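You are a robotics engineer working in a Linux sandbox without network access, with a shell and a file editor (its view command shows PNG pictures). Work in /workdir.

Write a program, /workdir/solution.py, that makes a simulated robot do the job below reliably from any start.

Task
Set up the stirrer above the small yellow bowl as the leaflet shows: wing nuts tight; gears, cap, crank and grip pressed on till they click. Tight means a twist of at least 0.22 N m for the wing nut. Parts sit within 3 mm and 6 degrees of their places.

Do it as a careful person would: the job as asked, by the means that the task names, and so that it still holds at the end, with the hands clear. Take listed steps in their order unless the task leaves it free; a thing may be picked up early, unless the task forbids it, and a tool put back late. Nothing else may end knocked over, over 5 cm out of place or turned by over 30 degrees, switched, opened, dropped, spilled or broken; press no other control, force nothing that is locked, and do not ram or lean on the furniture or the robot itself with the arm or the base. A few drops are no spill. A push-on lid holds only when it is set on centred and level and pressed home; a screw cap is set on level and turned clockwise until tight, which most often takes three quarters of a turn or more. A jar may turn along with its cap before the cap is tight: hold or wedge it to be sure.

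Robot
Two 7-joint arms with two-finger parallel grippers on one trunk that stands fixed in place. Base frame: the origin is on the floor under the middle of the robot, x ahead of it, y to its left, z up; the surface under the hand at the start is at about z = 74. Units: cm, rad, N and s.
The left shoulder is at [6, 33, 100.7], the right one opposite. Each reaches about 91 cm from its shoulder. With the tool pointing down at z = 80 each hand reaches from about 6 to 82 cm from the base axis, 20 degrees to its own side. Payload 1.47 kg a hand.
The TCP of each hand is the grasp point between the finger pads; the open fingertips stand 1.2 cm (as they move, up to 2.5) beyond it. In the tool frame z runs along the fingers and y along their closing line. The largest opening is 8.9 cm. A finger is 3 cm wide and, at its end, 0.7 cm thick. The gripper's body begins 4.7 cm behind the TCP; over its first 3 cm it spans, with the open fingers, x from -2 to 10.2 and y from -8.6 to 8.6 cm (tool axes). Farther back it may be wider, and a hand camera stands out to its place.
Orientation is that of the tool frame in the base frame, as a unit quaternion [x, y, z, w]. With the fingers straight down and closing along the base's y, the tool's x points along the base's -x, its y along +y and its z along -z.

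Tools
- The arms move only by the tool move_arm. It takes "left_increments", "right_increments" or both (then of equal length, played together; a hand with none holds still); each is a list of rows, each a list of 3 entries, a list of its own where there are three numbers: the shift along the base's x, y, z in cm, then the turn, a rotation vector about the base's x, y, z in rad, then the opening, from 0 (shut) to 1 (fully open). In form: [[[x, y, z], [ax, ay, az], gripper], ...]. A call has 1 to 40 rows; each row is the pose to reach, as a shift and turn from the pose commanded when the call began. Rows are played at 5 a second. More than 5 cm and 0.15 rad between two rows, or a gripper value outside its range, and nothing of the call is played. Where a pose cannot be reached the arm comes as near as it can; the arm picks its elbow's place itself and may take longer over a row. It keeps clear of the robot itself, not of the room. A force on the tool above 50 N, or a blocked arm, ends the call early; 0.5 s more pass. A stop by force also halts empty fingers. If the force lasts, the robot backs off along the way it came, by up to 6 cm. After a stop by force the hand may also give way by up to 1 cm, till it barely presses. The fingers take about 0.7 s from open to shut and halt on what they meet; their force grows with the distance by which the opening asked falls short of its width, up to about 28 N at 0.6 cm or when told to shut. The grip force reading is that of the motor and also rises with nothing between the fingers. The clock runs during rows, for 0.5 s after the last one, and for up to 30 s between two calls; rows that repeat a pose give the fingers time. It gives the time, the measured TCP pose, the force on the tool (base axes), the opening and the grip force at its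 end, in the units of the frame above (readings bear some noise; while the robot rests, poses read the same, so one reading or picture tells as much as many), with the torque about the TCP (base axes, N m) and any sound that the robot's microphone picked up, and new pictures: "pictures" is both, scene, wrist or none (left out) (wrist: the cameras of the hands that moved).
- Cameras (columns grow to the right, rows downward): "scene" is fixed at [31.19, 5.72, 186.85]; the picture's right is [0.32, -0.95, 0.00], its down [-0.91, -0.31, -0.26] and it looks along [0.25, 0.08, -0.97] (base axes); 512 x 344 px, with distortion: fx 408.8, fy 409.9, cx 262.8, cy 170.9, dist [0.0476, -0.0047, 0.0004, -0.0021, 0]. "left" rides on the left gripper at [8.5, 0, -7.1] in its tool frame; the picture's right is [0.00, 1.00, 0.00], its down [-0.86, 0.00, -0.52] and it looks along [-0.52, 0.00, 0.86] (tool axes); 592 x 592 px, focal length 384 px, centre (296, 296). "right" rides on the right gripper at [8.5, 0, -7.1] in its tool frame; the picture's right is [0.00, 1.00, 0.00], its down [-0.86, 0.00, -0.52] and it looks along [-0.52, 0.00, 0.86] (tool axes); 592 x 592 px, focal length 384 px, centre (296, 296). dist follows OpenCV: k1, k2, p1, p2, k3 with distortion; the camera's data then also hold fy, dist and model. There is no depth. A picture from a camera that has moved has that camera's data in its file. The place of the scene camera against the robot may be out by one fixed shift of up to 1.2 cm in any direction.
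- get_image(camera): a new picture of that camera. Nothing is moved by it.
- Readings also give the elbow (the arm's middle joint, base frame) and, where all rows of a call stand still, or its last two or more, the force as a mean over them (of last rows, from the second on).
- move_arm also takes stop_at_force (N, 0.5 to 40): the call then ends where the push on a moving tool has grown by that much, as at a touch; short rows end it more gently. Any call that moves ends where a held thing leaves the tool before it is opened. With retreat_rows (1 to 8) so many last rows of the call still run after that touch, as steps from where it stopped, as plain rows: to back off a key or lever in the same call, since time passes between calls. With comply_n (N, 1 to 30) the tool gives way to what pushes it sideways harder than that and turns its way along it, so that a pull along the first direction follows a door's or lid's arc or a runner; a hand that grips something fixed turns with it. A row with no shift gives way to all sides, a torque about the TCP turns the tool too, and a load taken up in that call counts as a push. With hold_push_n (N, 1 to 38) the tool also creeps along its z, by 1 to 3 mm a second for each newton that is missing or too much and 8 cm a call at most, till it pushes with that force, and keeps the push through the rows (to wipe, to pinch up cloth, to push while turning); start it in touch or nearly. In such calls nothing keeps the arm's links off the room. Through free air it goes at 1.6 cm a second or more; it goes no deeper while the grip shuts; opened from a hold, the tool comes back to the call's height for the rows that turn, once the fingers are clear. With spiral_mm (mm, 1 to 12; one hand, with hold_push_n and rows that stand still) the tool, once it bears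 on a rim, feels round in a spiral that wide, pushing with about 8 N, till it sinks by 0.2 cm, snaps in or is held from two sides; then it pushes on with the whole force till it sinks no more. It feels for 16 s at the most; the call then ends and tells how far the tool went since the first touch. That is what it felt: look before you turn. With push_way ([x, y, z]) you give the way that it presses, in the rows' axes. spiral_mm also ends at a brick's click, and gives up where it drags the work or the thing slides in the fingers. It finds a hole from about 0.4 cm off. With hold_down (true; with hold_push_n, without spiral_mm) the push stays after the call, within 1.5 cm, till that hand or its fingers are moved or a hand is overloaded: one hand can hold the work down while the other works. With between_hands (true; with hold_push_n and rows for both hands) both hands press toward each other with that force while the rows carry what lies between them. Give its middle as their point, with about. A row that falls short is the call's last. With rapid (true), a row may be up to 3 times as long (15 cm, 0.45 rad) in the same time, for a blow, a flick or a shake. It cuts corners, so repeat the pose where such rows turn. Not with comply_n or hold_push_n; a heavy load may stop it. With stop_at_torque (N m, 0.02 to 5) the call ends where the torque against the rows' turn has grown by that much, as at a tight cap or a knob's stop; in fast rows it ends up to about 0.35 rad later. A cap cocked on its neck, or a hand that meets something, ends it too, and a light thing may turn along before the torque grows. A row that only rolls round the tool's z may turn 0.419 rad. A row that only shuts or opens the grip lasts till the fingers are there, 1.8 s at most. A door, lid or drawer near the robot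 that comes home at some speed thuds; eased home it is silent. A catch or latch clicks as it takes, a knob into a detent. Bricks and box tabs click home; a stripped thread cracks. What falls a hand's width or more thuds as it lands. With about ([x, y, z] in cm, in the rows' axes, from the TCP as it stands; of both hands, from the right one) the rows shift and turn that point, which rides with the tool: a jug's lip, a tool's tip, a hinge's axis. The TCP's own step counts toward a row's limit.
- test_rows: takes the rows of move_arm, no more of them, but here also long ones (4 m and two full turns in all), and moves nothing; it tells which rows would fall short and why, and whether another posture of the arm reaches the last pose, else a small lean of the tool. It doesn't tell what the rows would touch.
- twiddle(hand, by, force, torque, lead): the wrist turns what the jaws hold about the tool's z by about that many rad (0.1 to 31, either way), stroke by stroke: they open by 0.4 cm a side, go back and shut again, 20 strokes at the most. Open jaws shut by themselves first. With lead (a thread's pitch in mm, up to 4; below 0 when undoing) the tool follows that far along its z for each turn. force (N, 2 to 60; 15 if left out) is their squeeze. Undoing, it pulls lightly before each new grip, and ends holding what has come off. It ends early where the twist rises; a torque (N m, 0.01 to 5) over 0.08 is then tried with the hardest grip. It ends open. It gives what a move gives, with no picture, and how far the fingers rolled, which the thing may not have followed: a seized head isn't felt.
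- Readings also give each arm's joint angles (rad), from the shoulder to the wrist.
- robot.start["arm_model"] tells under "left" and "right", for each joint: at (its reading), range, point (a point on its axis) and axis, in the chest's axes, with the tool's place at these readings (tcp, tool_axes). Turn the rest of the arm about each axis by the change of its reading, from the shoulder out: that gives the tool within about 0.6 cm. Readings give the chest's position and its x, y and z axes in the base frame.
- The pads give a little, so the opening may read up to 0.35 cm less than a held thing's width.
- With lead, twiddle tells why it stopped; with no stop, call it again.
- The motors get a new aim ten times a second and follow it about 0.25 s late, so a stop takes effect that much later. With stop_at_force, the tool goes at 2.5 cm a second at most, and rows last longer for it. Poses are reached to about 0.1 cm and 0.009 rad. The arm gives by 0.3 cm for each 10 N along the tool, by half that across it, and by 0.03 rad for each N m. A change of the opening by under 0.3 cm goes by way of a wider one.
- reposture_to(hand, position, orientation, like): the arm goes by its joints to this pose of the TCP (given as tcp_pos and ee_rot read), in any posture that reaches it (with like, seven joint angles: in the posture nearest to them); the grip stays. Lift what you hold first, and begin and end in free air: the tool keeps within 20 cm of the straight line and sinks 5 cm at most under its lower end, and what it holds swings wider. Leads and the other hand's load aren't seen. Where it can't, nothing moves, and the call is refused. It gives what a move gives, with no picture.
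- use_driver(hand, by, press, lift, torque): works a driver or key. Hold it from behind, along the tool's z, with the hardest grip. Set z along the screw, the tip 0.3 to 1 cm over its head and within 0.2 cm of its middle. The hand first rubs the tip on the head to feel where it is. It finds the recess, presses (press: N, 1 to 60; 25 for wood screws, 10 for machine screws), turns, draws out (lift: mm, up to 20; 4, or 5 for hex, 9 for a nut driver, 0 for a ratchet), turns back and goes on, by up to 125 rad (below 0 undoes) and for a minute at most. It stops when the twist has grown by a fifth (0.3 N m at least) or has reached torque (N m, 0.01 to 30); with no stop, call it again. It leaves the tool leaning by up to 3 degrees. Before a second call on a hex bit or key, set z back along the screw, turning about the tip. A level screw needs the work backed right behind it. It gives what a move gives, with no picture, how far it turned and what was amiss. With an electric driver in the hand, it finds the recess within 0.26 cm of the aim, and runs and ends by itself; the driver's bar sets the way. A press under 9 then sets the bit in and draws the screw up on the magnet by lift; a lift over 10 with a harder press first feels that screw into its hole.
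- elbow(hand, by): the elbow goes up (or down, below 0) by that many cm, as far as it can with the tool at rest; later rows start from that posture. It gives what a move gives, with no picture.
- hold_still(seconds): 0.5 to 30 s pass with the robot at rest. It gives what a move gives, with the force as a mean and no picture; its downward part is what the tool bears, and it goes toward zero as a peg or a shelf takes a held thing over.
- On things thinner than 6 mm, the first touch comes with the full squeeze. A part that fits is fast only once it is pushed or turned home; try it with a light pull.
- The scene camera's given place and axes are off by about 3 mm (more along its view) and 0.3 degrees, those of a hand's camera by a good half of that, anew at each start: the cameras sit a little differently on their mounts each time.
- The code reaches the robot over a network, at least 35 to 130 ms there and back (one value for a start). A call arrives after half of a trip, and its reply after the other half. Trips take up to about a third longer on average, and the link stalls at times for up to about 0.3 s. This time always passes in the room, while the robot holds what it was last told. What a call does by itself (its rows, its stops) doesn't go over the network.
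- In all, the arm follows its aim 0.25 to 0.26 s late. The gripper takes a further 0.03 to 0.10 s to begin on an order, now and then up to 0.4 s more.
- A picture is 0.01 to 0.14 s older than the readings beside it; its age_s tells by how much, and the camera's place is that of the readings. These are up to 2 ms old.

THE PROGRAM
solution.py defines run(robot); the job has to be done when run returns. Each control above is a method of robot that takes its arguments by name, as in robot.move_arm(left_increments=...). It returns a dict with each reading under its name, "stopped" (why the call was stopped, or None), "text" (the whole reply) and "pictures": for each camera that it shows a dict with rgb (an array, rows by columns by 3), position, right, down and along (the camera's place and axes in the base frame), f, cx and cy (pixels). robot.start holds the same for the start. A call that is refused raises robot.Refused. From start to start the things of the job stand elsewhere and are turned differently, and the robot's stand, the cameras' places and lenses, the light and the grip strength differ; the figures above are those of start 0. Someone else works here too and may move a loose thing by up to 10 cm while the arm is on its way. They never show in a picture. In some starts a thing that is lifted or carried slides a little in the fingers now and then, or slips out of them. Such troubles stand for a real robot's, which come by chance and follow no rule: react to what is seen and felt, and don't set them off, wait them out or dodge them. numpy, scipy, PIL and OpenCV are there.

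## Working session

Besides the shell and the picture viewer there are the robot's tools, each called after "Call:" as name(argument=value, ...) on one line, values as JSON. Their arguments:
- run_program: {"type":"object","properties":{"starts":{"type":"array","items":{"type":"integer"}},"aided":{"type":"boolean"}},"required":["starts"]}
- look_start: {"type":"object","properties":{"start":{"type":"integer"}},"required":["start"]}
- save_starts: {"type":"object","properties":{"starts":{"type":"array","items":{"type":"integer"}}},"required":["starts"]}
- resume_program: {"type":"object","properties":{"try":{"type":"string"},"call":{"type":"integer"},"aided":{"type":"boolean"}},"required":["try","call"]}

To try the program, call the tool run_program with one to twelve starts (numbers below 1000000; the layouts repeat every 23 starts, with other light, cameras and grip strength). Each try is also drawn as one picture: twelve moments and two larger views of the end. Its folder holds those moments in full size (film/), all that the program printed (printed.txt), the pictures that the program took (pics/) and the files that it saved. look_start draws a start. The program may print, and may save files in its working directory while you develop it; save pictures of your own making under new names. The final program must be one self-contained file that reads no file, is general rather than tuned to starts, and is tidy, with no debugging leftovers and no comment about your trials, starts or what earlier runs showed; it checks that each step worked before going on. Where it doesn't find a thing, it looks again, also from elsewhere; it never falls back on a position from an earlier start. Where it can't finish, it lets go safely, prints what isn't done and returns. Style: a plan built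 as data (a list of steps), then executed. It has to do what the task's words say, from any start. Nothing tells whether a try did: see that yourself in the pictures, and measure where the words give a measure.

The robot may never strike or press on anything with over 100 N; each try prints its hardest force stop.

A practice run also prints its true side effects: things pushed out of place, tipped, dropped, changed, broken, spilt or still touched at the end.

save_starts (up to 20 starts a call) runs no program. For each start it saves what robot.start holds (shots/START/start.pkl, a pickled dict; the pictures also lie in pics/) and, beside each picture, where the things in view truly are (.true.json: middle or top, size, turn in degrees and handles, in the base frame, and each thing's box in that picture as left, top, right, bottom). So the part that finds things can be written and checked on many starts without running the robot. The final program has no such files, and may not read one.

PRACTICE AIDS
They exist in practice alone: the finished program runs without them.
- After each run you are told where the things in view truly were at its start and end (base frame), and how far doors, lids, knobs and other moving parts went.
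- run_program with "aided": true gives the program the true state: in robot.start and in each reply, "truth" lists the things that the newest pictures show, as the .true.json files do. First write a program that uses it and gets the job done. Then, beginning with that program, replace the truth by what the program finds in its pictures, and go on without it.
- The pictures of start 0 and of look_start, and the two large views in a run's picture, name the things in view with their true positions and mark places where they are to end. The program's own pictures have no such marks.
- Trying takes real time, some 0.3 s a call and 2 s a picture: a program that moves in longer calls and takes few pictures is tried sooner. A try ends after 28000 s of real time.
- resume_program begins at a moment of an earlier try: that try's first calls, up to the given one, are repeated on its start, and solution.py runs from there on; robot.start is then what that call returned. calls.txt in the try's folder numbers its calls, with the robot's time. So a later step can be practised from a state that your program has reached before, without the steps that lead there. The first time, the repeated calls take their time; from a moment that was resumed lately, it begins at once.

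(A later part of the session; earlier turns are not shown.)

```bash
cd /workdir; cat src/40_arm.py src/50_room.py
```

```text
# ---------------------------------------------------------------- the arms

DOWN = frame(rotation=np.diag([-1.0, 1.0, -1.0]))
PARKED = np.array([30, 60, TABLE + 34])     # the left hand's place of rest; the right one's is opposite


def pointing(yaw, pitch=0.0):
    """The tool down, pitched away from its camera, and turned; at yaw 0 the camera is on the -x side."""
    return turn(Z * yaw) @ turn(-Y * pitch) @ DOWN


class Trouble(Exception):
    """A step did not go as planned; it may be tried again."""


class Chain:
    """An arm's kinematics, for many postures at once."""

    def __init__(self, start, name):
        model = start["arm_model"][name]
        axes, origin = np.array(start["chest axes"]).T, np.array(start["chest position"])
        self.zero, self.limits = np.array(model["at"]), np.array(model["range"])
        self.points = np.array(model["point"]) @ axes.T + origin
        self.axes = np.array([unit(axes @ axis) for axis in model["axis"]])
        self.tool = frame(axes @ model["tcp"] + origin, axes @ np.array(model["tool_axes"]).T)
        self.roll_sense = np.sign(self.axes[6] @ self.tool[:3, 2])
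        self.cross = [np.cross(np.eye(3), axis) for axis in self.axes]
        self.side = np.sign(self.points[0, 1])

    def elbow_room(self, joint_points):
        """How much nearer the elbow and the wrist might come to the other arm as it rests, seen from above."""
        shoulder, hand = self.points[0, :2] * (1, -1), PARKED[:2] * (1, -self.side)
        points = joint_points[..., 3:, :2] - shoulder
        along = np.clip(points @ (hand - shoulder) / np.sum((hand - shoulder) ** 2), 0, 1)
        return np.linalg.norm(points - along[..., None] * (hand - shoulder), axis=-1).min(-1) - 21

    def forward(self, joints):
        """Tool poses, and the place and axis of each joint."""
        rotation, offset = np.tile(np.eye(3), (len(joints), 1, 1)), np.zeros((len(joints), 3))
        points, axes = [], []
        for point, axis, cross, angle in zip(self.points, self.axes, self.cross, (joints - self.zero).T):
            points.append(rotation @ point + offset)
            axes.append(rotation @ axis)
            angle = angle[:, None, None]
            rotation = rotation @ (np.eye(3) + np.sin(angle) * cross + (1 - np.cos(angle)) * (cross @ cross))
            offset = points[-1] - rotation @ point
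        poses = np.tile(np.eye(4), (len(joints), 1, 1))
        poses[:, :3, :3], poses[:, :3, 3] = rotation, offset
        return poses @ self.tool, np.stack(points, 1), np.stack(axes, 1)

    def solve(self, poses, near=None):
        """Joint angles for tool poses (elbow up, or near given angles), and which poses are in reach."""
        poses = np.reshape(poses, (-1, 4, 4))
        rest = np.tile([0, 0.1, 0, 1.9, 0, 1.3, 0], (len(poses), 1))
        wrist = poses[:, :3, 3] - 24.7 * poses[:, :3, 2] - self.points[0]
        rest[:, 0] = np.arctan2(wrist[:, 1], wrist[:, 0]) * self.axes[0, 2]
        if near is None:
            joints = rest.copy()
            left = np.swapaxes(self.forward(joints)[0][:, :3, :3], 1, 2) @ poses[:, :3, :3]
            joints[:, 6] = self.roll_sense * np.arctan2(left[:, 1, 0] - left[:, 0, 1], left[:, 0, 0] + left[:, 1, 1])
        else:
            joints = np.array(np.broadcast_to(near, rest.shape))
        for count in range(32 if near is None else 16):
            now, points, axes = self.forward(joints)
            spin = Rotation.from_matrix(poses[:, :3, :3] @ np.swapaxes(now[:, :3, :3], 1, 2)).as_rotvec()
            miss = np.c_[(poses - now)[:, :3, 3] / 30, spin]
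            columns = np.concatenate([np.cross(axes, now[:, None, :3, 3] - points) / 30, axes], 2)
            jacobian = np.swapaxes(columns, 1, 2)
            step = (rest - joints) * (0.1, 0, 0.4, 0, 0.15, 0, 0) * (near is None and count < 22)
            wanted = miss[..., None] - jacobian @ step[..., None]
            step += (columns @ np.linalg.solve(jacobian @ columns + 1e-3 * np.eye(6), wanted))[..., 0]
            joints += step / np.maximum(1, np.abs(step).max(1, keepdims=True) / 0.35)
            joints[:, :6] = np.clip(joints[:, :6], self.limits[:6, 0] + 0.1, self.limits[:6, 1] - 0.1)
            joints[:, [3, 5]] = np.maximum(joints[:, [3, 5]], (0.6, 0.25))
        if near is None:
            joints[:, 6] = wrap(joints[:, 6])
        within = (np.linalg.norm(miss, axis=1) < 2e-3) & (np.abs(joints[:, 6]) < self.limits[6, 1] - 0.12)
        return joints, within & (self.elbow_room(points) > 3)


class Arm:
    """One arm with its hand and camera: its readings and its plain moves."""

    def __init__(self, robot, name):
        self.robot, self.name = robot, name
        self.chain = Chain(robot.start, name)
        self.camera_error, self.camera_offset, self.tint = np.eye(4), np.zeros(3), (0.2, -0.33)
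        self.held, self.grasp = None, None
        self.shunned, self.snapped = [], False
        self.note(robot.start)
        self.opening = self.width
        self.camera_offset = View(robot.start["pictures"][name], self).tool[:3, 3] - self.pose[:3, 3]

    def note(self, reply):
        reading = {key[len(self.name) + 1:]: value for key, value in reply.items() if key.startswith(self.name)}
        self.pose = frame(reading["tcp_pos"], Rotation.from_quat(reading["ee_rot"]).as_matrix())
        self.joints, self.width = np.array(reading["joint angles"]), reading["gripper_width"]
        self.force = np.array(reading.get("mean force", reading["ft_force"]))
        self.torque = np.array(reading["wrist_torque"])
        self.stopped = reply["stopped"]
        self.snapped |= any(sound in reply["text"].partition("heard:")[2] for sound in ("snap", "click"))
        if self.held:
            self.held.pose = self.pose @ inverse(self.grasp)

    def play(self, steps, opening=None, **options):
        """Plays rows, each a shift and a turn from the present pose, with one opening in cm or one for each."""
        openings = np.broadcast_to(self.opening if opening is None else opening, len(steps))
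        self.opening = openings[-1]
        rows = [[step[:3].tolist(), step[3:].tolist(), float(min(width / FULL_WIDTH, 1))]
                for step, width in zip(steps, openings)]
        self.note(self.robot.move_arm(**{self.name + "_increments": rows}, **options))

    def follow(self, poses, opening=None, **options):
        self.play([difference(pose, self.pose) for pose in poses], opening, **options)

    def glide(self, goal, pace=3.0, opening=None, rest=1, **options):
        """Goes straight to a pose, by at most pace cm a row, easing in and out."""
        step = difference(goal, self.pose)
        count = int(min(36, max(np.linalg.norm(step[:3]) / pace, np.linalg.norm(step[3:]) / 0.1))) + 1
        shares = np.arange(1, count + 1) / count
        shares -= 0.4 * np.sin(2 * np.pi * shares) / (2 * np.pi)
        self.play(np.outer(np.r_[shares, np.ones(rest)], step), opening, **options)

    def aim(self, goal, **options):
        """Goes to a pose and takes up what is left of the way."""
        self.glide(goal, **options)
        if not self.stopped and np.linalg.norm(difference(goal, self.pose) * (1, 1, 0.5, 6, 6, 6)) > 0.07:
            self.glide(goal)

    def set_width(self, width):
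        self.follow([self.pose], width)

    def sweep(self, postures):
        """Takes the tool, at an even and moderate speed, along the path that it has in some postures."""
        poses = self.chain.forward(postures)[0]
        steps = np.array([difference(new, old) for old, new in zip(poses, poses[1:])]).reshape(-1, 2, 3)
        ends = np.r_[0, np.cumsum((np.linalg.norm(steps, axis=2) / (4.2, 0.125)).max(1) + 1e-6)]
        calls = int(ends[-1] / 36) + 1
        rows = np.arange(int(ends[-1] / calls) + 3)
        shares = np.cumsum(np.minimum(np.minimum(rows + 1, len(rows) - rows), 3))
        for call in range(calls):
            along = (call + shares / shares[-1]) * ends[-1] / calls
            poses = self.chain.forward(np.array([np.interp(along, ends, angles) for angles in postures.T]).T)[0]
            self.follow(poses)
            self.check_way()
            if not self.is_at(poses[-1]):
                return

    def swing(self, goal, joints):
        """Goes to a pose by the joints, or else along the tool's path on that way."""
        orientation = Rotation.from_matrix(goal[:3, :3]).as_quat()
        try:
            self.note(self.robot.reposture_to(hand=self.name, position=goal[:3, 3].tolist(),
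                                              orientation=orientation.tolist(), like=joints.tolist()))
        except self.robot.Refused:
            self.sweep(np.linspace(self.joints, joints, 30))
        self.check_way()

    def is_at(self, goal):
        return np.linalg.norm(difference(goal, self.pose) * (1, 1, 1, 12, 12, 12)) < 1.2

    @property
    def slipped(self):
        return bool(self.held) and (self.width < 0.25 or "left the tool" in (self.stopped or ""))

    def check_way(self):
        """Raises Trouble if the last move was stopped or the load is gone."""
        if self.slipped:
            raise Trouble(f"the {self.held.shape.name} slipped out")
        if self.stopped:
            raise Trouble(f"the {self.name} arm was stopped: {self.stopped}")

    def picture(self):
        return View(self.robot.get_image(camera=self.name)["pictures"][self.name], self)


# ---------------------------------------------------------------- the room

def hand_solids(width):
    return finger_solids(round(width, 1)) + HAND_BODY


class Obstacles:
    """The table and the surfaces of some things."""

    def __init__(self, things):
        self.cloud = np.vstack([np.zeros((0, 3))] + [thing.cloud for thing in things])

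    def gap(self, pose, solids, limit=3.0):
        """How far some solids at a pose stay off, up to a limit."""
        points = np.vstack([solid.points for solid in solids])
        local = apply(inverse(pose), self.cloud)
        local = local[((local > points.min(0) - limit) & (local < points.max(0) + limit)).all(1)]
        least = min(limit, apply(pose, points)[:, 2].min() - TABLE)
        for solid in solids:
            near = local[((local - solid.centre) ** 2).sum(1) < (solid.radius + least) ** 2]
            least = solid.distance(near).min(initial=least)
        return least

    def link_gap(self, joint_points):
        """How far the forearm and the wrist stay off."""
        least = joint_points[3:, 2].min() - TABLE
        for a, b in ((joint_points[3], joint_points[4]), (joint_points[4], joint_points[6])):
            near = self.cloud[self.cloud[:, 2] > min(a[2], b[2]) - 12] - a
            along = np.clip(near @ (b - a) / ((b - a) @ (b - a)), 0, 1)
            least = np.linalg.norm(near - np.outer(along, b - a), axis=1).min(initial=least)
        return least - 6.5


TABLE_GRID = np.stack([*np.meshgrid(np.arange(14, 116), np.arange(-90, 120)), np.full((210, 102), TABLE)], -1)


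def raised(pose, height):
    return shift(z=height) @ pose


class Room:
    """The two arms, what is known of the things on the table, and the ways between them."""

    def __init__(self, robot):
        self.robot = robot
        self.left, self.right = self.arms = [Arm(robot, name) for name in ("left", "right")]
        self.things, self.base, self.leaflet = [], None, None
        self.wood_votes, self.table_edges = np.zeros(TABLE_GRID.shape[:2]), None
        self.feet = [Thing(POST, shift(*arm.chain.points[0][:2], TABLE)) for arm in self.arms]
        self.active, self.phantoms = None, []

    def obstacles(self, *without):
        held = [arm.held for arm in self.arms]
        return Obstacles(thing for thing in self.things + self.feet if thing not in without and thing not in held)

    def gaps(self, arm, postures, obstacles):
        """How far the arm, its hand and its load stay off in each posture."""
        poses, points, _ = arm.chain.forward(postures)
        for pose, joint_points in zip(poses, points):
            gap = min(obstacles.gap(pose, hand_solids(arm.width)), obstacles.link_gap(joint_points),
                      arm.chain.elbow_room(joint_points))
            if arm.held:
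                shape = arm.held.shape
                gap = min(gap, obstacles.gap(pose @ inverse(arm.grasp), shape.solids + shape.wires))
            yield gap

    def overhead(self, arm, pose, joints, level):
        """A pose at a level above another, drawn toward the shoulder if need be, with its joints."""
        height = max(level - pose[2, 3], 0)
        if height < 1:
            return pose, joints
        inward = unit((arm.chain.points[0] - pose[:3, 3]) * (1, 1, 0))
        poses = [frame(height * (Z + share * inward)) @ pose for share in (0, 0.4, 0.8, 1.2)]
        postures, within = arm.chain.solve(poses, near=joints)
        return (poses[within.argmax()], postures[within.argmax()]) if within.any() else (pose, joints)

    def travel(self, arm, goal, joints):
        """Takes the hand to a pose, over whatever stands in the way."""
        self.use(arm)
        obstacles = self.obstacles()
        wanted, ways = min(2.5, *self.gaps(arm, np.array([arm.joints, joints]), obstacles)), []
        for level in min(arm.pose[2, 3], goal[2, 3]) + np.arange(0, 40, 4):
            start, first = self.overhead(arm, arm.pose, arm.joints, level)
            end, last = self.overhead(arm, goal, joints, level)
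            count = int(np.abs(last - first)[:6].sum() * 20 + abs(last - first)[6] * 4) + 2
            legs = np.linspace(arm.joints, first, 6), np.linspace(first, last, count), np.linspace(last, joints, 6)
            up, across, down = (min(self.gaps(arm, leg, obstacles)) for leg in legs)
            ways.append((min(min(up, down) - wanted + 0.5, across - 2.8), start, end, legs))
            if ways[-1][0] >= 0:
                break
        spare, start, end, legs = max(ways, key=lambda way: way[0])
        if spare < -2:
            raise Trouble("there is no clear way")
        if arm.held:
            arm.sweep(np.vstack(legs))
            if not arm.is_at(goal):
                arm.swing(goal, joints)
        else:
            if start is not arm.pose:
                arm.glide(start, rest=0)
                arm.check_way()
            arm.swing(end, legs[1][-1])
            if end is not goal:
                arm.glide(goal)
                arm.check_way()
        if not arm.is_at(goal):
            raise Trouble(f"the {arm.name} arm falls short")

    def use(self, arm):
        """Makes room for an arm by parking the other."""
        previous, self.active = self.active, arm
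        if previous not in (None, arm):
            self.active = previous
            self.park(previous)
            self.active = arm

    def park(self, arm):
        pose = frame(PARKED * (1, arm.chain.side, 1)) @ pointing(np.pi + 0.8 * arm.chain.side)
        self.travel(arm, pose, arm.chain.solve(pose)[0][0])

    def look(self, arm, target, distance, yaw=None, pitch=-0.4, floor=TABLE):
        """A picture of a point from about that far, if the arm can take one."""
        options = list(itertools.product(np.arange(12) * np.pi / 6, (-0.5, -0.3, -0.1, 0.1), (0, 4, 8)))
        poses = [frame(target) @ pointing(y, p) @ frame(-MOUNT[:3, 3] - MOUNT[:3, 2] * (distance + more))
                 for y, p, more in options]
        postures, within = arm.chain.solve(poses)
        costs = [(0.3 * abs(joints[6] - arm.joints[6]) if yaw is None else abs(wrap(y - yaw)))
                 + 3 * abs(p - pitch) + 0.05 * more for (y, p, more), joints in zip(options, postures)]
        obstacles = self.obstacles()
        for k in np.argsort(costs):
            if within[k] and poses[k][2, 3] >= floor and min(self.gaps(arm, postures[[k]], obstacles)) > 2.9:
                self.travel(arm, poses[k], postures[k])
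                return arm.picture()
        return None

    def nearest_arm(self, point):
        return min(self.arms, key=lambda arm: np.linalg.norm(arm.chain.points[0] - point))

    def chart_table(self, views):
        """Adds what some views show of the table's wood, and outlines the table anew."""
        for view in views:
            votes = np.pad((2.0 * view.colours["wood"] - view.unblocked)[2:-2, 2:-2], 2)
            self.wood_votes += view.sample(votes, view.project(TABLE_GRID))
        wood = cv2.morphologyEx((self.wood_votes > 0).astype(np.uint8), cv2.MORPH_OPEN, np.ones((3, 3), np.uint8))
        _, labels = cv2.connectedComponents(wood, connectivity=4)
        near = np.bincount(labels[np.linalg.norm(TABLE_GRID - self.base.pose[:3, 3], axis=-1) < 28])
        table = np.isin(labels, np.flatnonzero(near > 0.2 * near[1:].max())) & (labels > 0)
        self.table_edges = ConvexHull(TABLE_GRID[table][:, :2]).equations

    def on_table(self, points):
        """How far within the table's edge some points all are."""
        return -(np.atleast_2d(points)[:, :2] @ self.table_edges[:, :2].T + self.table_edges[:, 2]).max()

    def spots(self):
        """Where a loose part may lie: on the table, but not behind the leaflet's face, or on a flat thing."""
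        spots = corners(np.arange(14, 116, 0.5), np.arange(-90, 120, 0.5), (TABLE,))
        ahead, aside, _ = apply(inverse(self.leaflet.pose), spots).T
        within = (spots[:, :2] @ self.table_edges[:, :2].T + self.table_edges[:, 2]).max(1) < 1.2
        spots = [spots[within & ((ahead < 0) | (np.abs(aside) > 21))]]
        for thing in self.things:
            if thing.shape.floor:
                length, width, height = thing.shape.floor
                spots.append(apply(thing.pose, corners(np.arange(-length, length, 0.5), np.arange(-width, width, 0.5), (height,))))
        spots = np.vstack(spots)
        for phantom in self.phantoms:
            spots = spots[np.linalg.norm((spots - phantom)[:, :2], axis=1) > 2.5]
        return spots

    def survey(self):
        """Looks over the table, and finds the things on it and the cameras' errors."""
        for arm in self.arms:
            arm.glide(raised(arm.pose, TABLE + 36 - arm.pose[2, 3]), rest=0)
        self.active = self.right
        high = TABLE + 30
        views = [self.look(self.left, (55, 20, TABLE), 48, 0.5, -0.3, high)]
        self.base = find_large(BASE, views, (55, 20), (25, 25))
        self.things = [self.base]
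        middle = self.base.pose[:3, 3]
        for x, y, yaw, pitch in SURVEY:
            arm = self.left if y > 0 else self.right
            views.append(self.look(arm, middle + (x, y, 0), 40, yaw, pitch, high))
        views = [view for view in views if view]
        fit([], views, (), (16, 12, 8, 5, 3, 2), arms=self.arms)
        fit([self.base], views, (), (8, 5, 4, 3, 2, 2))
        if self.base.pose[1, 0] < 0:
            self.base.pose = self.base.pose @ turn(Z * np.pi)
        for shape, offset, span, yaws in LARGE:
            self.things.append(find_large(shape, views, middle[:2] + offset, span, self.things, yaws))
        self.leaflet = self.things[1]
        self.chart_table(views)
        wanted = [shape for shape in LOOSE for _ in range(shape.count)]
        self.things += find_small(wanted, views, self.things, self.spots())
        fit(self.things, views, self.things, (4, 3, 2, 2), arms=self.arms)
        self.trace("survey", views)

    def two_looks(self, spot):
        """Pictures of a spot from two sides."""
        for arm in self.active, self.nearest_arm(spot):
            first = np.linalg.norm(arm.chain.points[0] - spot) < 80 and self.look(arm, spot, 32, floor=TABLE + 20)
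            if first:
                second = self.look(arm, spot, 32, yaw_of(arm.pose @ DOWN) + 1.6, floor=TABLE + 20)
                return [first, second] if second else [first]
        return []

    def find_near(self, shape, spot):
        """Looks for a thing round a spot; returns it, or None."""
        views = self.two_looks(np.r_[spot[:2], TABLE])
        self.trace("search", views)
        if not views:
            return None
        self.chart_table(views)
        if shape.colour:
            return next(iter(find_small([shape], views, self.things, self.spots())), None)
        thing = find_large(shape, views, spot[:2], (16, 16), self.things)
        thing.merit = match(thing, views, self.things)
        return thing if thing.merit > 0.3 else None

    def search(self, shape, spots):
        """Looks for a missing thing round one spot after another, till it is sure of it."""
        best = None
        for spot in spots:
            thing = self.find_near(shape, spot)
            if thing and (not best or thing.merit > best.merit):
                best = thing
            if best and best.merit > SURE:
                break
        self.things += [best] if best else []
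        return best

    def search_table(self, shape):
        side = -1 if shape in (BOWL, WHITE, RED) else 1
        self.search(shape, [self.base.pose[:3, 3] + (x, side * y, 0) for x, y in SEARCH])


SEARCH = ((-10, -25), (15, -25), (15, -50), (-10, -50), (-16, 0), (14, 4), (15, 30), (-10, 30), (5, 52))
SURVEY = ((-12, 2, QUARTER, -0.3), (12, 10, np.pi, -0.5), (14, 38, np.pi, -0.5), (-10, 36, -QUARTER, -0.3),
          (-14, -44, -QUARTER, -0.3), (12, -44, np.pi, -0.5), (12, -18, np.pi, -0.5), (-14, -18, QUARTER, -0.3))
LARGE = ((LEAFLET, (18, 0), (14, 14), np.arange(-0.2, 0.21, 0.02)), (BOWL, (-8, 30), (25, 30), None),
         (BRIDGE, (0, 0), (35, 25), None), (RACK, (5, 30), (16, 16), None), (STRIP, (0, -32), (16, 16), None))
```

```bash
cd /workdir; cat src/60_grasps.py src/80_plan.py; cat dev/x_1.py dev/x_trace.py dev/build.sh
```

```text
# ---------------------------------------------------------------- choosing grasps

TILTS = [0.0] + [side * tilt for tilt in (0.2, 0.4, 0.6, 0.8, 1.0, 1.25, 1.5, 1.8, 2.05, 2.3, 2.7) for side in (1, -1)] + [np.pi]
HOVER = 9.0


def spins(period):
    return [turn(Z * angle) for angle in np.arange(0, 2 * np.pi - 0.01, period or np.pi / 12)]


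def steepness(pose):
    """The angle between the fingers and the plumb line."""
    return math.acos(np.clip(-pose[2, 2], -1, 1))


def levelled(thing):
    """The pose of a thing; if it is round and lies, rolled so that its y is level."""
    axis = thing.pose[:3, 2]
    if thing.shape.period or abs(axis[2]) > 0.99:
        return thing.pose
    across = unit(np.cross(Z, axis))
    return frame(thing.pose[:3, 3], np.array([np.cross(across, axis), across, axis]).T)


def grasp_on(hold, tilt):
    """The tool's pose, in a thing's frame, at which the pads' lowest corner meets the hold's low end."""
    rise = 1.5 * (abs(math.cos(tilt)) + abs(math.sin(tilt)))
    return hold.pose @ shift(z=rise) @ pointing(0, tilt) @ shift(z=1.5 - tip_reach(hold.width))


def off_table(pose, width):
    """A tool pose, lifted in the plane of the pads as far as the fingertips need."""
    fingers = finger_solids(round(width, 1)) + finger_solids(round(min(width + 1.4, FULL_WIDTH), 1))
    lowest = min(apply(pose, solid.points)[:, 2].min() for solid in fingers)
    upward = Z - pose[2, 1] * pose[:3, 1]
    return frame(upward / upward[2] * max(TABLE + 0.2 - lowest, 0)) @ pose


def bite(hold, grasp):
    """How long a piece of the hold lies between the pads."""
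    line = apply(inverse(grasp) @ hold.pose, np.outer(np.linspace(0, hold.length, 40), Z))
    depth = tip_reach(hold.width) - line[:, 2]
    return hold.length * np.mean((np.abs(line[:, 0]) < 1.5) & (depth > -0.01) & (depth < 4))


@dataclass
class Reach:
    """One way for a hand to come to a thing or to a place."""

    cost: float
    pose: np.ndarray
    hover: np.ndarray
    joints: np.ndarray
    opening: float
    spin: np.ndarray        # the move that shows no change in the thing and that this way takes for granted


def awkwardness(arm, pose):
    """The cost of a tool pose: for leaning, for reaching across, and for being like one that failed."""
    across = max(-pose[1, 3] * arm.chain.side - 15, 0)
    failures = sum(np.linalg.norm(difference(pose, failed) * (1, 1, 1, 12, 12, 12)) < 4 for failed in arm.shunned)
    return steepness(pose) ** 2 + 3 * pose[2, 1] ** 2 + 0.002 * across ** 2 + 0.7 * failures


def best_reach(arm, options, width, around, everything):
    """The best Reach among options of (spin, poses from the innermost to the hover), or None."""
    body = np.vstack([solid.points for solid in HAND_BODY])
    options = [(spin, poses) for spin, poses in options if np.linalg.norm(poses[0][:3, 3] - arm.chain.points[0]) < 92
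               and apply(poses[0], body)[:, 2].min() > TABLE]
    if not options:
        return None
    inner, within = arm.chain.solve([poses[0] for _, poses in options])
    options, inner = list(itertools.compress(options, within)), inner[within]
    if not options:
        return None
    outer, within = arm.chain.solve([poses[-1] for _, poses in options], near=inner)
    within &= np.maximum(np.abs(inner[:, 6]), np.abs(outer[:, 6])) < 2.75
    costs = ([awkwardness(arm, poses[0]) for _, poses in options] + 0.04 * np.abs(outer - arm.joints).max(1)
             + 0.03 * np.abs(outer[:, 6]) + 0.1 * inner[:, 4] ** 2
             + np.maximum(1 - np.minimum(inner[:, 3], outer[:, 3]), 0))
    best = None
    for k in sorted(np.flatnonzero(within), key=lambda k: costs[k]):
        if best and best.cost <= costs[k]:
            break
        spin, poses = options[k]
        if min(map(everything.link_gap, arm.chain.forward(np.array([inner[k], outer[k]]))[1])) < 1:
            continue
        for spare in (2.0, 1.4, 0.8):
            opening = min(width + spare, FULL_WIDTH)
            if everything.gap(poses[0], hand_solids(opening), 0.1) < 0.08:
                continue
            gap = min(around.gap(raised(pose, 0.8), hand_solids(opening), 1.0) for pose in poses)
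            cost = costs[k] + 1.5 * (1 - gap) ** 2 + 0.15 * (2 - spare) ** 2
            if gap > 0.15 and (not best or cost < best.cost):
                best = Reach(cost, poses[0], poses[-1], outer[k], opening, spin)
            if gap > 0.9:
                break
    return best


@dataclass
class Place:
    """Where a thing is to go, and how it gets there from above."""

    pose: np.ndarray
    period: float           # the turns about its z that are as good; 0 for any
    depth: float = 0.0      # how far it sinks after its first possible touch
    drop: float = 0.0       # how far above its seat it may be let go
    tilt: float = 3.0       # the greatest angle of the fingers to its z
    steady: bool = True     # whether it stays as it is let go


@dataclass
class Pick:
    """One way for an arm to take a thing."""

    arm: Arm
    hold: Hold
    grasp: np.ndarray       # the tool's pose in the thing's frame
    reach: Reach

    @property
    def cost(self):
        return self.reach.cost + self.hold.cost


def pick_at(arm, thing, hold, tilt, around):
    """The best Pick by one arm at one hold and tilt, or None."""
    pose, moves, options = levelled(thing), spins(thing.shape.period), []
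    if thing.shape.flip is not None:
        moves += [thing.shape.flip @ spin for spin in moves]
    for spin in moves:
        tool = pose @ spin @ grasp_on(hold, tilt)
        if steepness(tool) < 1.15 and abs(tool[2, 1]) < 0.56 + 0.25 * abs(hold.pose[2, 1]):
            tool = off_table(tool, hold.width)
            if bite(hold, inverse(pose @ spin) @ tool) > min(0.6 * hold.length, 1.2):
                options.append((spin, [tool @ shift(z=-back) for back in (0, 2, 5, HOVER)]))
    everything = Obstacles([thing])
    if options and everything.gap(options[0][1][0], finger_solids(round(hold.width + 0.5, 1)), 0.1) < -0.1:
        return None
    everything.cloud = np.vstack([everything.cloud, around.cloud])
    reach = best_reach(arm, options, hold.width, around, everything)
    return reach and Pick(arm, hold, inverse(pose @ reach.spin) @ reach.pose, reach)


def picks(arms, thing, around, most_tilt=np.pi, most_cost=np.inf):
    """The ways to take a thing, the straightest first."""
    for tilt, hold, arm in itertools.product(TILTS, thing.shape.holds, arms):
        pick = abs(tilt) <= most_tilt and hold.cost < most_cost and pick_at(arm, thing, hold, tilt, around)
        if pick:
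            yield pick


def reach_place(arm, place, width, grasp, around):
    heights = np.linspace(place.drop, place.depth + 4.5, 4)
    tools = [(spin, place.pose @ spin @ grasp) for spin in spins(place.period)]
    options = [(spin, [raised(tool, height) for height in heights]) for spin, tool in tools if steepness(tool) < 1.65]
    return best_reach(arm, options, width, around, around)


def best_pick(candidates, place, around, good=0.0):
    """The Pick that brings a thing to a place at the least cost, or at a good one, with that cost."""
    least, best = np.inf, None
    for pick in candidates:
        lean = steepness(place.pose @ pick.grasp) ** 2 if place.pose[2, 2] > 0.99 else 0.0
        if least < lean + 0.3 or least < good:
            break
        put = pick.cost + lean < least and reach_place(pick.arm, place, pick.hold.width, pick.grasp, around)
        if put and pick.cost + put.cost < least:
            least, best = pick.cost + put.cost, pick
    return least, best


def make_plan():
    """The leaflet's steps in their order; x runs along the base toward the robot's left."""
    sides = (("left", ROD_SPREAD), ("right", -ROD_SPREAD))
    plan, level = [Step("bowl", BOWL, "base", shift(z=PLATE_TOP), 1.5)], PLATE_TOP
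    for shape, height in ((PILLAR, 8.15), (CLAMP, 1.0), (SPACER, 2.2)):
        plan += [Step(f"{side} {shape.name}", shape, "base", shift(x, 0, level) @ turn(Z * np.pi * (x > 0)),
                      ROD_TOP - level, stop=1.0 if shape is PILLAR else 0.0) for side, x in sides]
        level += height
    plan.append(Step("bridge", BRIDGE, "base", shift(z=level), ROD_TOP - level))
    level += 1.2
    plan += [Step(f"{side} wing nut", NUT, "base", shift(x, 0, level), ROD_TOP - level, "screw", 0.9)
             for side, x in sides]
    return plan + [
        Step("white beater", WHITE, "bridge", shift(BEATER_SPREAD, 0, 1.2), 11.1, stop=0.2, enough=1.65),
        Step("red beater", RED, "bridge", shift(-BEATER_SPREAD, 0, 1.2), 11.1, stop=0.2, enough=1.65),
        Step("left gear", GEAR, "white beater", shift(z=1.4), 2.98, "press", 0.5),
        Step("right gear", GEAR, "red beater", shift(z=1.4), 3.88, "press", 0.5),
        Step("crank", CRANK, "red beater", shift(z=3.4) @ turn(Z * np.pi), 1.88, "press", 0.5),
        Step("cap", CAP, "white beater", shift(z=3.4), 0.98, "press", 0.5),
        Step("grip", GRIP, "crank", shift(CRANK_THROW, 0, 2.8), 1.45, "press", 0.5)]


def layout(robot):
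    P={i:pickle.load(open(f'/workdir/dev/pos.pkl','rb'))[i] for i in range(23)}
    return min(P,key=lambda i:np.linalg.norm(np.subtract(P[i],robot.start['left_tcp_pos']+robot.start['right_tcp_pos'])))
def dev_plan(robot):
    plan=make_plan()
    if SHORT and layout(robot) in SHORT:
        plan=[s for s in plan if s.shape not in(BOWL,CLAMP,NUT)]
        for s in plan:
            if s.shape in(SPACER,BRIDGE): s.seat=shift(z=-1)@s.seat; s.depth+=1
    return plan
def run(robot):
    robot=Counted(robot); first=0
    if RESUME: w=restore(f'/workdir/runs/{RESUME[0]}/cp{RESUME[1]:02d}.pkl',robot); first=RESUME[1]; pickle.dump({a.name:a.camera_offset for a in w.arms},open('offsets.pkl','wb'))
    else: w=Worker(robot,dev_plan(robot)); w.survey(); w.mounted['base']=w.base; w.persist('clear',w.clear_site,8)
    for k,step in list(enumerate(w.plan))[first:LAST]:
        STATE['step']=step.name; checkpoint(w,k)
        try:
            if not w.perform(step): print('not done',step.name); break
        except Exception as e:
            log('!!',traceback.format_exc()[-700:]); print(step.name,repr(e)); break
    else: w.park(w.active)
import pickle,time,re,traceback,os
LOG=open('log.txt','w',buffering=1); SHOTS=[]; STATE={'clock':0,'step':'','calls':0}
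ALL={s.name:s for s in (BASE,RACK,STRIP,LEAFLET,BOWL,BRIDGE,POST)+LOOSE}
def f(v,n=2): return '['+' '.join(f'{x:.{n}f}' for x in np.ravel(v))+']'
def dd(a,b):
    d=difference(a,b); return f(d[:3])+f(np.degrees(d[3:]),1)
def log(*a): print(f"{STATE['clock']:5.0f}",*a,file=LOG)
class Counted:
    def __init__(s,r): s._r=r; s.start=r.start; s.Refused=r.Refused
    def __getattr__(s,n):
        def call(**k):
            STATE['calls']+=1; return getattr(s._r,n)(**k)
        return call
_note=Arm.note
def note(self,reply):
    _note(self,reply); STATE['clock']=reply['clock']
    STATE.setdefault('keys',set(reply)); new=set(reply)-STATE['keys']
    STATE["keys"]|=new
    extra=[l for l in reply['text'].split('\n') if not re.match(r'(clock|left_|right_|chest|stops so far|stopped in|\w+ joints allow)',l) and l.strip()]
    st=re.sub(r'; the commanded.*|\(\w+ hand\)|stopped in ','',reply['stopped'] or '').replace('the force on the tool changed by as much as was asked','force')
    if extra or st: log('      ~',st,'|',' / '.join(extra)[:200])
Arm.note=note
TRUE={}
def tell(reply):
    now={}
    for t in reply.get('truth') or []:
        if t['name'] in ('stirrer base','small folding bowl','stirrer bridge') or t['centre'][2]>76.5 and 'pillar' not in t['name']:
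            key=(t['name'],tuple(t['centre']),t['yaw'],t['tilt'])
            if key not in TRUE: TRUE[key]=1; log('      T',t['name'],t['centre'],t['yaw'],t['tilt'])
_pic=Arm.picture
def pic(self):
    r=self.robot.get_image(camera=self.name); tell(r); return View(r['pictures'][self.name],self)
Arm.picture=pic
_vi=View.__init__
def vi(self,picture,arm):
    _vi(self,picture,arm); self.raw=picture
View.__init__=vi
def trace(self,tag,thing=None,view=None,before=None,pick=None,direct=None):
    route=pick
    if thing is None: return log(tag)
    if tag in('survey','search'):
        k=STATE[tag]=STATE.get(tag,0)+1
        pickle.dump([dict(v.raw,hand=v.arm.name,tag='s',width=v.width,offset=v.arm.camera_offset) for v in thing],open('views.pkl' if tag=='survey' and k==1 else f'{tag}{k}.pkl','wb'))
        pickle.dump({a.name:a.camera_offset for a in self.arms},open('offsets.pkl','wb'))
        return log(tag,len(self.things),[dd(a.camera_error,np.eye(4)) for a in self.arms] if tag=='survey' else '')
    arm=self.active; s=f'{tag} {thing.shape.name}'
    if route: s+=f' {route.arm.name} direct={direct} hold {thing.shape.holds.index(route.hold)} cost {route.cost:.2f} steep {steepness(route.reach.pose):.2f} open {route.reach.opening:.1f} at {f(thing.pose[:3,3],1)}'
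    if before is not None: s+=' d'+dd(thing.pose,before)
    if view:
        v=view; O=[t for t in self.things if np.linalg.norm(t.pose-thing.pose)>0 and not(t.shape in(thing.shape,) or t.shape.tips is thing.shape)]
        s+=f' edge {edge_match([thing],[v],O):.2f}'+(f' col {colour_match(thing,v):.2f}' if thing.shape.colour else '')
        if not hasattr(v,'number'):
            v.number=STATE['n']=STATE.get('n',0)+1; cv2.imwrite(f'v{v.number:03d}.png',v.rgb.astype(np.uint8)[...,::-1])
        s+=f' #{v.number}'
        name=thing.shape.name if thing.shape.name!='tips' else 'tips '+[n for n,x in ALL.items() if x.tips is thing.shape][0]
        SHOTS.append(dict(tag=tag,step=STATE['step'],n=v.number,shape=name,pose=thing.pose,before=before,cam={k:x for k,x in v.raw.items() if k!='rgb'},hand=v.arm.name,err=v.arm.camera_error,width=v.width,tool=arm.pose,tint=v.arm.tint,things=[(t.shape.name,t.pose) for t in self.things]))
        pickle.dump(SHOTS,open('shots.pkl','wb'))
    elif not route: s+=f' w {arm.width:.2f} F{f(arm.force,1)} T{f(arm.torque)} j7 {arm.joints[6]:.2f}'
    log('  ',s)
Room.trace=trace
class Saver(pickle.Pickler):
    def persistent_id(s,o):
        if isinstance(o,Counted): return ('robot',)
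        if isinstance(o,list) and o and isinstance(o[0],Step): return ('plan',)
        if isinstance(o,Shape): return ('shape',o.name)
        if isinstance(o,type) and o.__name__ in('Worker','Arm','Chain','Thing'): return ('class',o.__name__)
def checkpoint(w,k):
    with open(f'cp{k:02d}.pkl','wb') as o: Saver(o).dump((w,STATE['calls']))
    log(f'== cp{k:02d} call',STATE['calls'],STATE['step'])
def restore(path,robot):
    class Loader(pickle.Unpickler):
        def persistent_load(s,p): return robot if p[0]=='robot' else make_plan() if p[0]=='plan' else ALL[p[1]] if p[0]=='shape' else globals()[p[1]]
    w,STATE['calls']=Loader(open(path,'rb')).load()
    for a in w.arms:
        a.chain.roll_sense=np.sign(a.chain.axes[6]@a.chain.tool[:3,2]); a.opening=a.width; a.__dict__.setdefault('shunned',[])
    w.__dict__.setdefault('plan',make_plan()); w.__dict__.setdefault('cleared',[]); w.feet=[Thing(POST, shift(*arm.chain.points[0][:2], TABLE)) for arm in w.arms]
    return w
Arm.trace=lambda self,d: log('        aim',f(d[:3]),f(np.degrees(d[3:]),1))

_print=print
def print(*a,**k):
    if 'not done' in str(a[0]) or len(a)>1: _print(*a,**k)
#!/bin/bash
# build.sh [run step [last]] : dev build
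cd /workdir; { cat src/*.py; if [ -n "$1" ] && [ "$1" != - ]; then echo "RESUME=('$1',$2)"; else echo "RESUME=None"; fi; echo "LAST=${3:-99}; SHORT=[$SHORT]"; cat dev/x_trace.py dev/x_1.py; } > solution.py
python -m pyflakes solution.py 2>/dev/null | head; python -c "import ast;ast.parse(open('/workdir/solution.py').read())"
```

```bash
cd /workdir; sed -n 1,300p src/70_work.py
```

```text
# ---------------------------------------------------------------- the work

@dataclass(eq=False)
class Step:
    """One part of the leaflet and its place on a part mounted before."""

    name: str
    shape: Shape
    carrier: str
    seat: np.ndarray        # its pose in the carrier's frame
    depth: float            # how far it slides down to get there
    finish: str = "set"     # "set", "screw" or "press"
    stop: float = 0.0       # how far above its seat the sliding ends
    enough: float = 0.0     # from how far above its seat it falls home by itself


STILL = [np.zeros(6)]
DOWNWARD = [0, 0, -1]
GIVE = 0.015            # cm for each N across the tool
THREAD_LENGTH, THREAD_START, THREAD_PITCH, NUT_TORQUE = 1.47, 0.75, 0.125, 0.33


def nearest_spin(pose, like):
    """A pose turned about its own z to be as like another as it can."""
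    left = pose[:3, :3].T @ like[:3, :3]
    return pose @ turn(Z * math.atan2(left[1, 0] - left[0, 1], left[0, 0] + left[1, 1]))


def refit(thing, view, others, prior, reaches=(8, 6, 4, 3, 2, 2)):
    """The thing as a view shows it."""
    trial = Thing(thing.shape, thing.pose)
    fit([trial], [view], [other for other in others if other is not thing], reaches, [prior])
    if not thing.shape.period:
        trial.pose = nearest_spin(trial.pose, thing.pose)
    return trial


def in_hand_ways(tool):
    """Shifts along a tool's x and z, and turns about its x and y."""
    return np.kron(np.eye(2), tool[:3, :3].T)[[0, 2, 3, 4]]


def locate(thing, view, others, prior, moves):
    """Fits a thing from where it is thought to be and from the likeliest of some moves; returns its match and it."""
    others = [other for other in others if other is not thing]
    scores, pixels = edge_scores(thing, view, others, moves)
    starts = [thing.pose]
    if pixels.shape[1] > 30:
        for _ in range(3):
            best = scores.argmax()
            starts.append(moves[best] @ thing.pose)
            scores[np.linalg.norm(pixels - pixels[best], axis=2).mean(1) < 5] = -np.inf
    fits = [refit(Thing(thing.shape, start), view, others, prior, (6, 4, 3, 2, 2)) for start in starts]
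    merits = [edge_match([seen], [view], others) for seen in fits]
    best = int(np.argmax(np.add(merits, 0.06 * np.eye(len(fits))[0])))
    return merits[best], fits[best]


def squared(part, hold, tool):
    """The pose of a part once the pads have centred its hold between them and turned it into their plane."""
    across, line = tool[:3, 1], part.pose @ hold.pose
    middle = apply(line, Z * hold.length / 2)
    spin = np.cross(across, line[:3, 2]) * (across @ line[:3, 2]) * (part.shape is not BOWL)
    return frame(middle - across * (across @ (middle - tool[:3, 3]))) @ turn(spin) @ frame(-middle) @ part.pose


def tipped(shape):
    """Ways to let go of a thing from which it may fall into its first rest, the least tipped first."""
    pitch, roll = shape.rests[0]
    ways = ((1, 0), (-1, 0), (0, 1), (0, -1)) if shape.period else ((1, 0),)
    return [(pitch + angle * a, roll + angle * b) for angle in (0.5, 0.9, 1.2) for a, b in ways]


class Worker(Room):
    """Takes parts and mounts them."""

    def __init__(self, robot, plan):
        super().__init__(robot)
        self.plan, self.mounted, self.cleared = plan, {}, []

    def loose(self, shape=None):
        return [thing for thing in self.things if thing.shape.holds and not thing.carrier and shape in (None, thing.shape)]

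    def place_for(self, step):
        period = 0.0 if step.finish == "screw" else step.shape.period
        tilt = {"set": 1.6, "press": 0.8, "screw": 0.0}[step.finish]
        drop = 0.0 if step.finish == "press" else step.stop
        return Place(self.planned(step.carrier).pose @ step.seat, period, step.depth, drop, tilt)

    def planned(self, name):
        """A part as it is mounted, or as it will be."""
        if name in self.mounted:
            return self.mounted[name]
        step = next(step for step in self.plan if step.name == name)
        return Thing(step.shape, self.planned(step.carrier).pose @ step.seat)

    def next_step(self, shape):
        return next((step for step in self.plan if step.shape is shape and step.name not in self.mounted), None)

    def site(self, step):
        """What stays on the table, and the stirrer as it will stand before a step."""
        fixtures = [thing for thing in self.things if not thing.shape.holds] + self.feet
        return fixtures + [self.planned(earlier.name) for earlier in self.plan[:self.plan.index(step)]]

    def resting_places(self, thing, rest):
        """Free places on the table where a thing could be put down, the handiest first."""
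        others = [other for other in self.things if other is not thing] + self.site(self.plan[-1])
        shape, tree = thing.shape, cKDTree(Obstacles(others).cloud[:, :2])
        spots = corners(np.arange(32, 72, 3), np.arange(-60, 76, 3), (TABLE,))
        reaches = np.array([np.linalg.norm((spots - arm.chain.points[0])[:, :2], axis=1) for arm in self.arms])
        clear = tree.query(spots[:, :2])[0]
        far = reaches.max(0) if self.nearest_arm(thing.heart) is self.right else np.abs(reaches[0] - 46) + 50
        upright, tried = not shape.period and rest == (0, 0), []
        for k in np.argsort(np.maximum(far, 58) - 2 * np.minimum(clear, 10)):
            if clear[k] < 4 or any(np.linalg.norm(spots[k] - spot) < 7 for spot in tried):
                continue
            for yaw in [0] if upright else np.arange(0, shape.period or 2 * np.pi, np.pi / 4):
                pose = resting(shape, rest, yaw, spots[k, :2])
                points = apply(pose, shape.cloud)
                if tree.query(points[:, :2])[0].min() > 2.5 and self.on_table(points) > 6:
                    tried.append(spots[k])
                    yield Place(pose, shape.period)

    def route(self, part, step, around, ahead, good=0.0):
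        """The cost and the Pick of the best way from where a part lies straight to its place."""
        place = self.place_for(step)
        return best_pick(picks(self.arms, part, around, place.tilt, 1.0), place, ahead, good)

    def plan_move(self, part):
        """A Pick and a resting place, if possible one from which the part can be mounted; or None."""
        around, step, shape = self.obstacles(part), self.next_step(part.shape), part.shape
        candidates = sorted(picks(self.arms, part, around), key=lambda pick: pick.cost)
        ahead, fallback = Obstacles(self.site(step)), None
        present = min(shape.rests, key=lambda rest: np.linalg.norm((resting(shape, rest, 0) - levelled(part))[2, :3]))
        for rest in dict.fromkeys([shape.rests[0], present]) if candidates else ():
            for stop in itertools.islice(self.resting_places(part, rest), 24):
                pick = best_pick(candidates[:24], stop, around, 2.5)[1]
                if pick:
                    fallback = fallback or (pick, stop)
                    if self.route(Thing(shape, stop.pose), step, around, ahead, 3.0)[0] < 3.0:
                        return pick, stop
        if candidates and part.pose[2, 2] < 0.5 and not shape.wires:
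            for rest, drop in itertools.product(tipped(shape), (0.0, 1.5, 3.0)):
                for stop in itertools.islice(self.resting_places(part, rest), 16):
                    stop.drop, stop.steady = drop, False
                    pick = best_pick(sorted(candidates, key=lambda pick: steepness(stop.pose @ pick.grasp))[:6], stop, around, 9)[1]
                    if pick:
                        return pick, stop
        return fallback

    def lying_on(self, part):
        """The loose things that lie on a part."""
        tree = cKDTree(part.cloud)
        for other in self.loose():
            gaps, nearest = tree.query(other.cloud)
            rise = (other.cloud - part.cloud[nearest])[gaps < 0.7, 2]
            if other is not part and len(rise) and rise.mean() > 0.15:
                yield other

    def in_the_way(self, part):
        """A loose thing without which a part could be taken, or None."""
        tree = cKDTree(part.cloud)
        near = sorted(self.loose(), key=lambda other: tree.query(other.cloud)[0].min())[1:4]
        return next((other for other in near if any(picks(self.arms, part, self.obstacles(part, other)))), None)

    def move_aside(self, part, patience=2):
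        """Puts a part in a handier place, after whatever keeps it from being taken."""
        move = self.plan_move(part)
        if move:
            self.trace("route", part, pick=move[0], direct=False)
            self.take(move[0], part)
            return self.put_down(move[0].arm, move[1])
        other = patience and self.in_the_way(part)
        if not other:
            raise Trouble(f"there is no way to take the {part.shape.name}")
        self.move_aside(other, patience - 1)

    def others(self, thing):
        return [other for other in self.things if other is not thing]

    def forget(self, part):
        """Gives up what was known of a part, and looks for it round where it was."""
        self.things.remove(part)
        if part.doubts > 2:
            self.phantoms.append(part.heart)
        found = self.search(part.shape, [part.heart])
        if found and np.linalg.norm(found.heart - part.heart) < 0.6:
            found.doubts = part.doubts + 1

    def take(self, pick, part):
        arm, hold, reach = pick.arm, pick.hold, pick.reach
        part.pose = levelled(part) @ reach.spin
        arm.shunned.append(reach.pose)
        self.travel(arm, reach.hover, reach.joints)
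        if arm.width < 6:
            arm.set_width(FULL_WIDTH)
        view, others, span = arm.picture(), self.others(part), np.linspace(-1, 1, 13)
        moves = moves_about(part.heart, np.eye(6)[[0, 1, 5]], span, span, 0.2 * span[::3])
        seen = locate(part, view, others, FLAT, moves)[1]
        self.trace("hover", seen, view, part.pose)
        if match(seen, [view], others) < SURE - 0.1 * part.doubts:
            self.forget(part)
            raise Trouble(f"the {part.shape.name} is not where it was")
        part.pose = seen.pose
        goal = off_table(part.pose @ pick.grasp, hold.width)
        arm.aim(goal @ shift(z=-4), opening=reach.opening)
        arm.glide(goal, pace=0.5, stop_at_force=5)
        if not arm.stopped:
            arm.set_width(0)
        self.trace("closed", part)
        if arm.stopped or arm.width < 0.2 or abs(arm.width + 0.1 - hold.width) > 0.5 or not self.anchor(arm, part, hold):
            arm.set_width(reach.opening)
            arm.glide(reach.hover, pace=1.5)
            arm.set_width(FULL_WIDTH)
            self.forget(part)
            raise Trouble(f"the fingers missed the {part.shape.name}")
        self.lift(arm)
        arm.shunned.pop()

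    def anchor(self, arm, part, hold):
        """Measures how the fingers have closed on a part that still lies; whether it is there."""
        part.pose = squared(part, hold, arm.pose)
        view, others, span = arm.picture(), self.others(part), np.linspace(-1, 1, 11)
        pads, axes = apply(part.pose @ hold.pose, Z * hold.length / 2), part.pose[:3, :3]
        if part.shape is BOWL:
            shifts, turns = (0.15, 0.15, 0.1), (0.03, 0.03, 0.05)
            moves = moves_about(pads, in_hand_ways(arm.pose)[1:], 0.5 * span, 0.1 * span, 0.1 * span)
        else:
            shifts, turns = (0.1, 0.1, 0.01), (0.001, 0.001, 0.05)
            moves = moves_about(pads, [*np.eye(6)[:2], (0, 0, 0, *axes[:, 2])], 0.3 * span, 0.3 * span,
                                0.15 * span * bool(part.shape.period))
        lever = pads - part.pose[:3, 3]
        prior = stiffness((*shifts, 9, 9, 9), lever=lever) + stiffness((9, 9, 9, *turns), axes, lever)
        merit, seen = locate(part, view, others, prior, moves)
        self.trace("anchor", seen, view, part.pose)
        if merit > 0.3:
            part.pose = seen.pose
        if merit > 0.3 - 0.1 * part.doubts or part.shape.colour and colour_match(part, view) > 0.4:
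            arm.held, arm.grasp = part, inverse(part.pose) @ arm.pose
        return arm.held is part

    def lift(self, arm):
        """Draws the held part clear of what is round it: straight up, or else back along the fingers."""
        obstacles, ways = self.obstacles(), []
        for way in Z, unit(0.3 * Z - arm.pose[:3, 2]):
            gaps = [obstacles.gap(frame(way * length) @ arm.held.pose, arm.held.shape.solids + arm.held.shape.wires)
                    for length in range(20)]
            poses = [frame(way * length) @ arm.pose for length in range(20)]
            length = next((k for k in range(4, 20) if gaps[k] > 2.8), 7)
            tightest = min(obstacles.gap(pose, hand_solids(arm.width), 0.3) for pose in poses[1:length])
            ways.append((min(min(gaps[1:length]) - gaps[0], 0) + tightest + 0.25 * (way is Z), poses[length]))
        arm.glide(max(ways, key=lambda way: way[0])[1], pace=1.5, rest=0)
        arm.check_way()

    def follow_slide(self, arm, view):
        """Takes account of how the held part has moved in the fingers."""
        part, rim = arm.held, arm.held.shape is BOWL
        pads, span = apply(arm.pose, Z * (tip_reach(arm.width) - 1)), np.linspace(-1, 1, 9)
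        spreads = (0.3, 0.1, 0.3, 0.1, 0.1, 0.03) if rim else (0.1, 0.02, 0.3, 0.003, 0.1, 0.01)
        ways = in_hand_ways(arm.pose)
        ways[0] = np.r_[-Z, 0, 0, 0]
        moves = moves_about(pads, ways, np.arange(0, 0.9, 0.1), (-0.3, 0, 0.3) if rim else (0,),
                            0.1 * span if rim else (0,), np.arange(-0.4, 0.41, 0.025))
        axes, lever = arm.pose[:3, :3], pads - part.pose[:3, 3]
        merit, seen = locate(part, view, (), stiffness(spreads, axes, lever), moves)
        steady = refit(part, view, (), stiffness((0.04, 0.02, 0.04, 0.001, 0.001, 0.003), axes, lever), (3, 2, 2))
        if merit < max(0.3, edge_match([steady], [view]) + 0.1 * (not rim)):
            seen = steady
        self.trace("held", seen, view, part.pose)
        part.pose, arm.grasp = seen.pose, inverse(seen.pose) @ arm.pose

    def follow_stirrer(self, view):
        """Takes account of how the stirrer has been shifted; whether the view leaves no doubt that it is there."""
        parts = list(self.mounted.values())
        whole, others = joined(parts), [thing for thing in self.things if thing not in parts]
        if len(outline(whole, view, others)[0]) < 120:
            return True
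        span = np.linspace(-1, 1, 15)
        moves = moves_about(whole.pose[:3, 3], np.eye(6)[[0, 1, 5]], 1.4 * span, 1.4 * span, 0.1 * span)
        merit, seen = locate(whole, view, others, stiffness((0.15, 0.15, 0.002, 0.0002, 0.0002, 0.01)), moves)
        self.trace(f"stirrer {merit:.2f} {len(outline(whole, view, others)[0])} {difference(seen.pose, self.base.pose)[[0, 1, 2, 5]].round(2)}")
        if merit > 0.25:
            self.move_along(self.base, seen.pose)
        return merit > 0.2

    def refit_carrier(self, thing, view):
        """Fits a thing that takes other parts."""
        if thing.shape.tips:
            spreads = (0.07, 0.07, 0.002, 0.0002, 0.0002, 0.005) if thing is self.base else (
                0.1, 0.1, 0.005, 0.001, 0.001, 0.05)
            seen = refit(Thing(thing.shape.tips, thing.pose), view, self.others(thing), stiffness(spreads), (6, 4, 3, 2, 2))
        else:
            seen = refit(thing, view, self.things, stiffness((0.05, 0.05, 0.01, 0.001, 0.001, 0.004)), (4, 3, 2, 2))
        self.trace("carrier", seen, view, thing.pose)
        self.move_along(thing, seen.pose)

    def move_along(self, thing, pose):
        """Gives a thing a new pose, and moves what it carries with it."""
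        change = pose @ inverse(thing.pose)
        for other in self.things:
```

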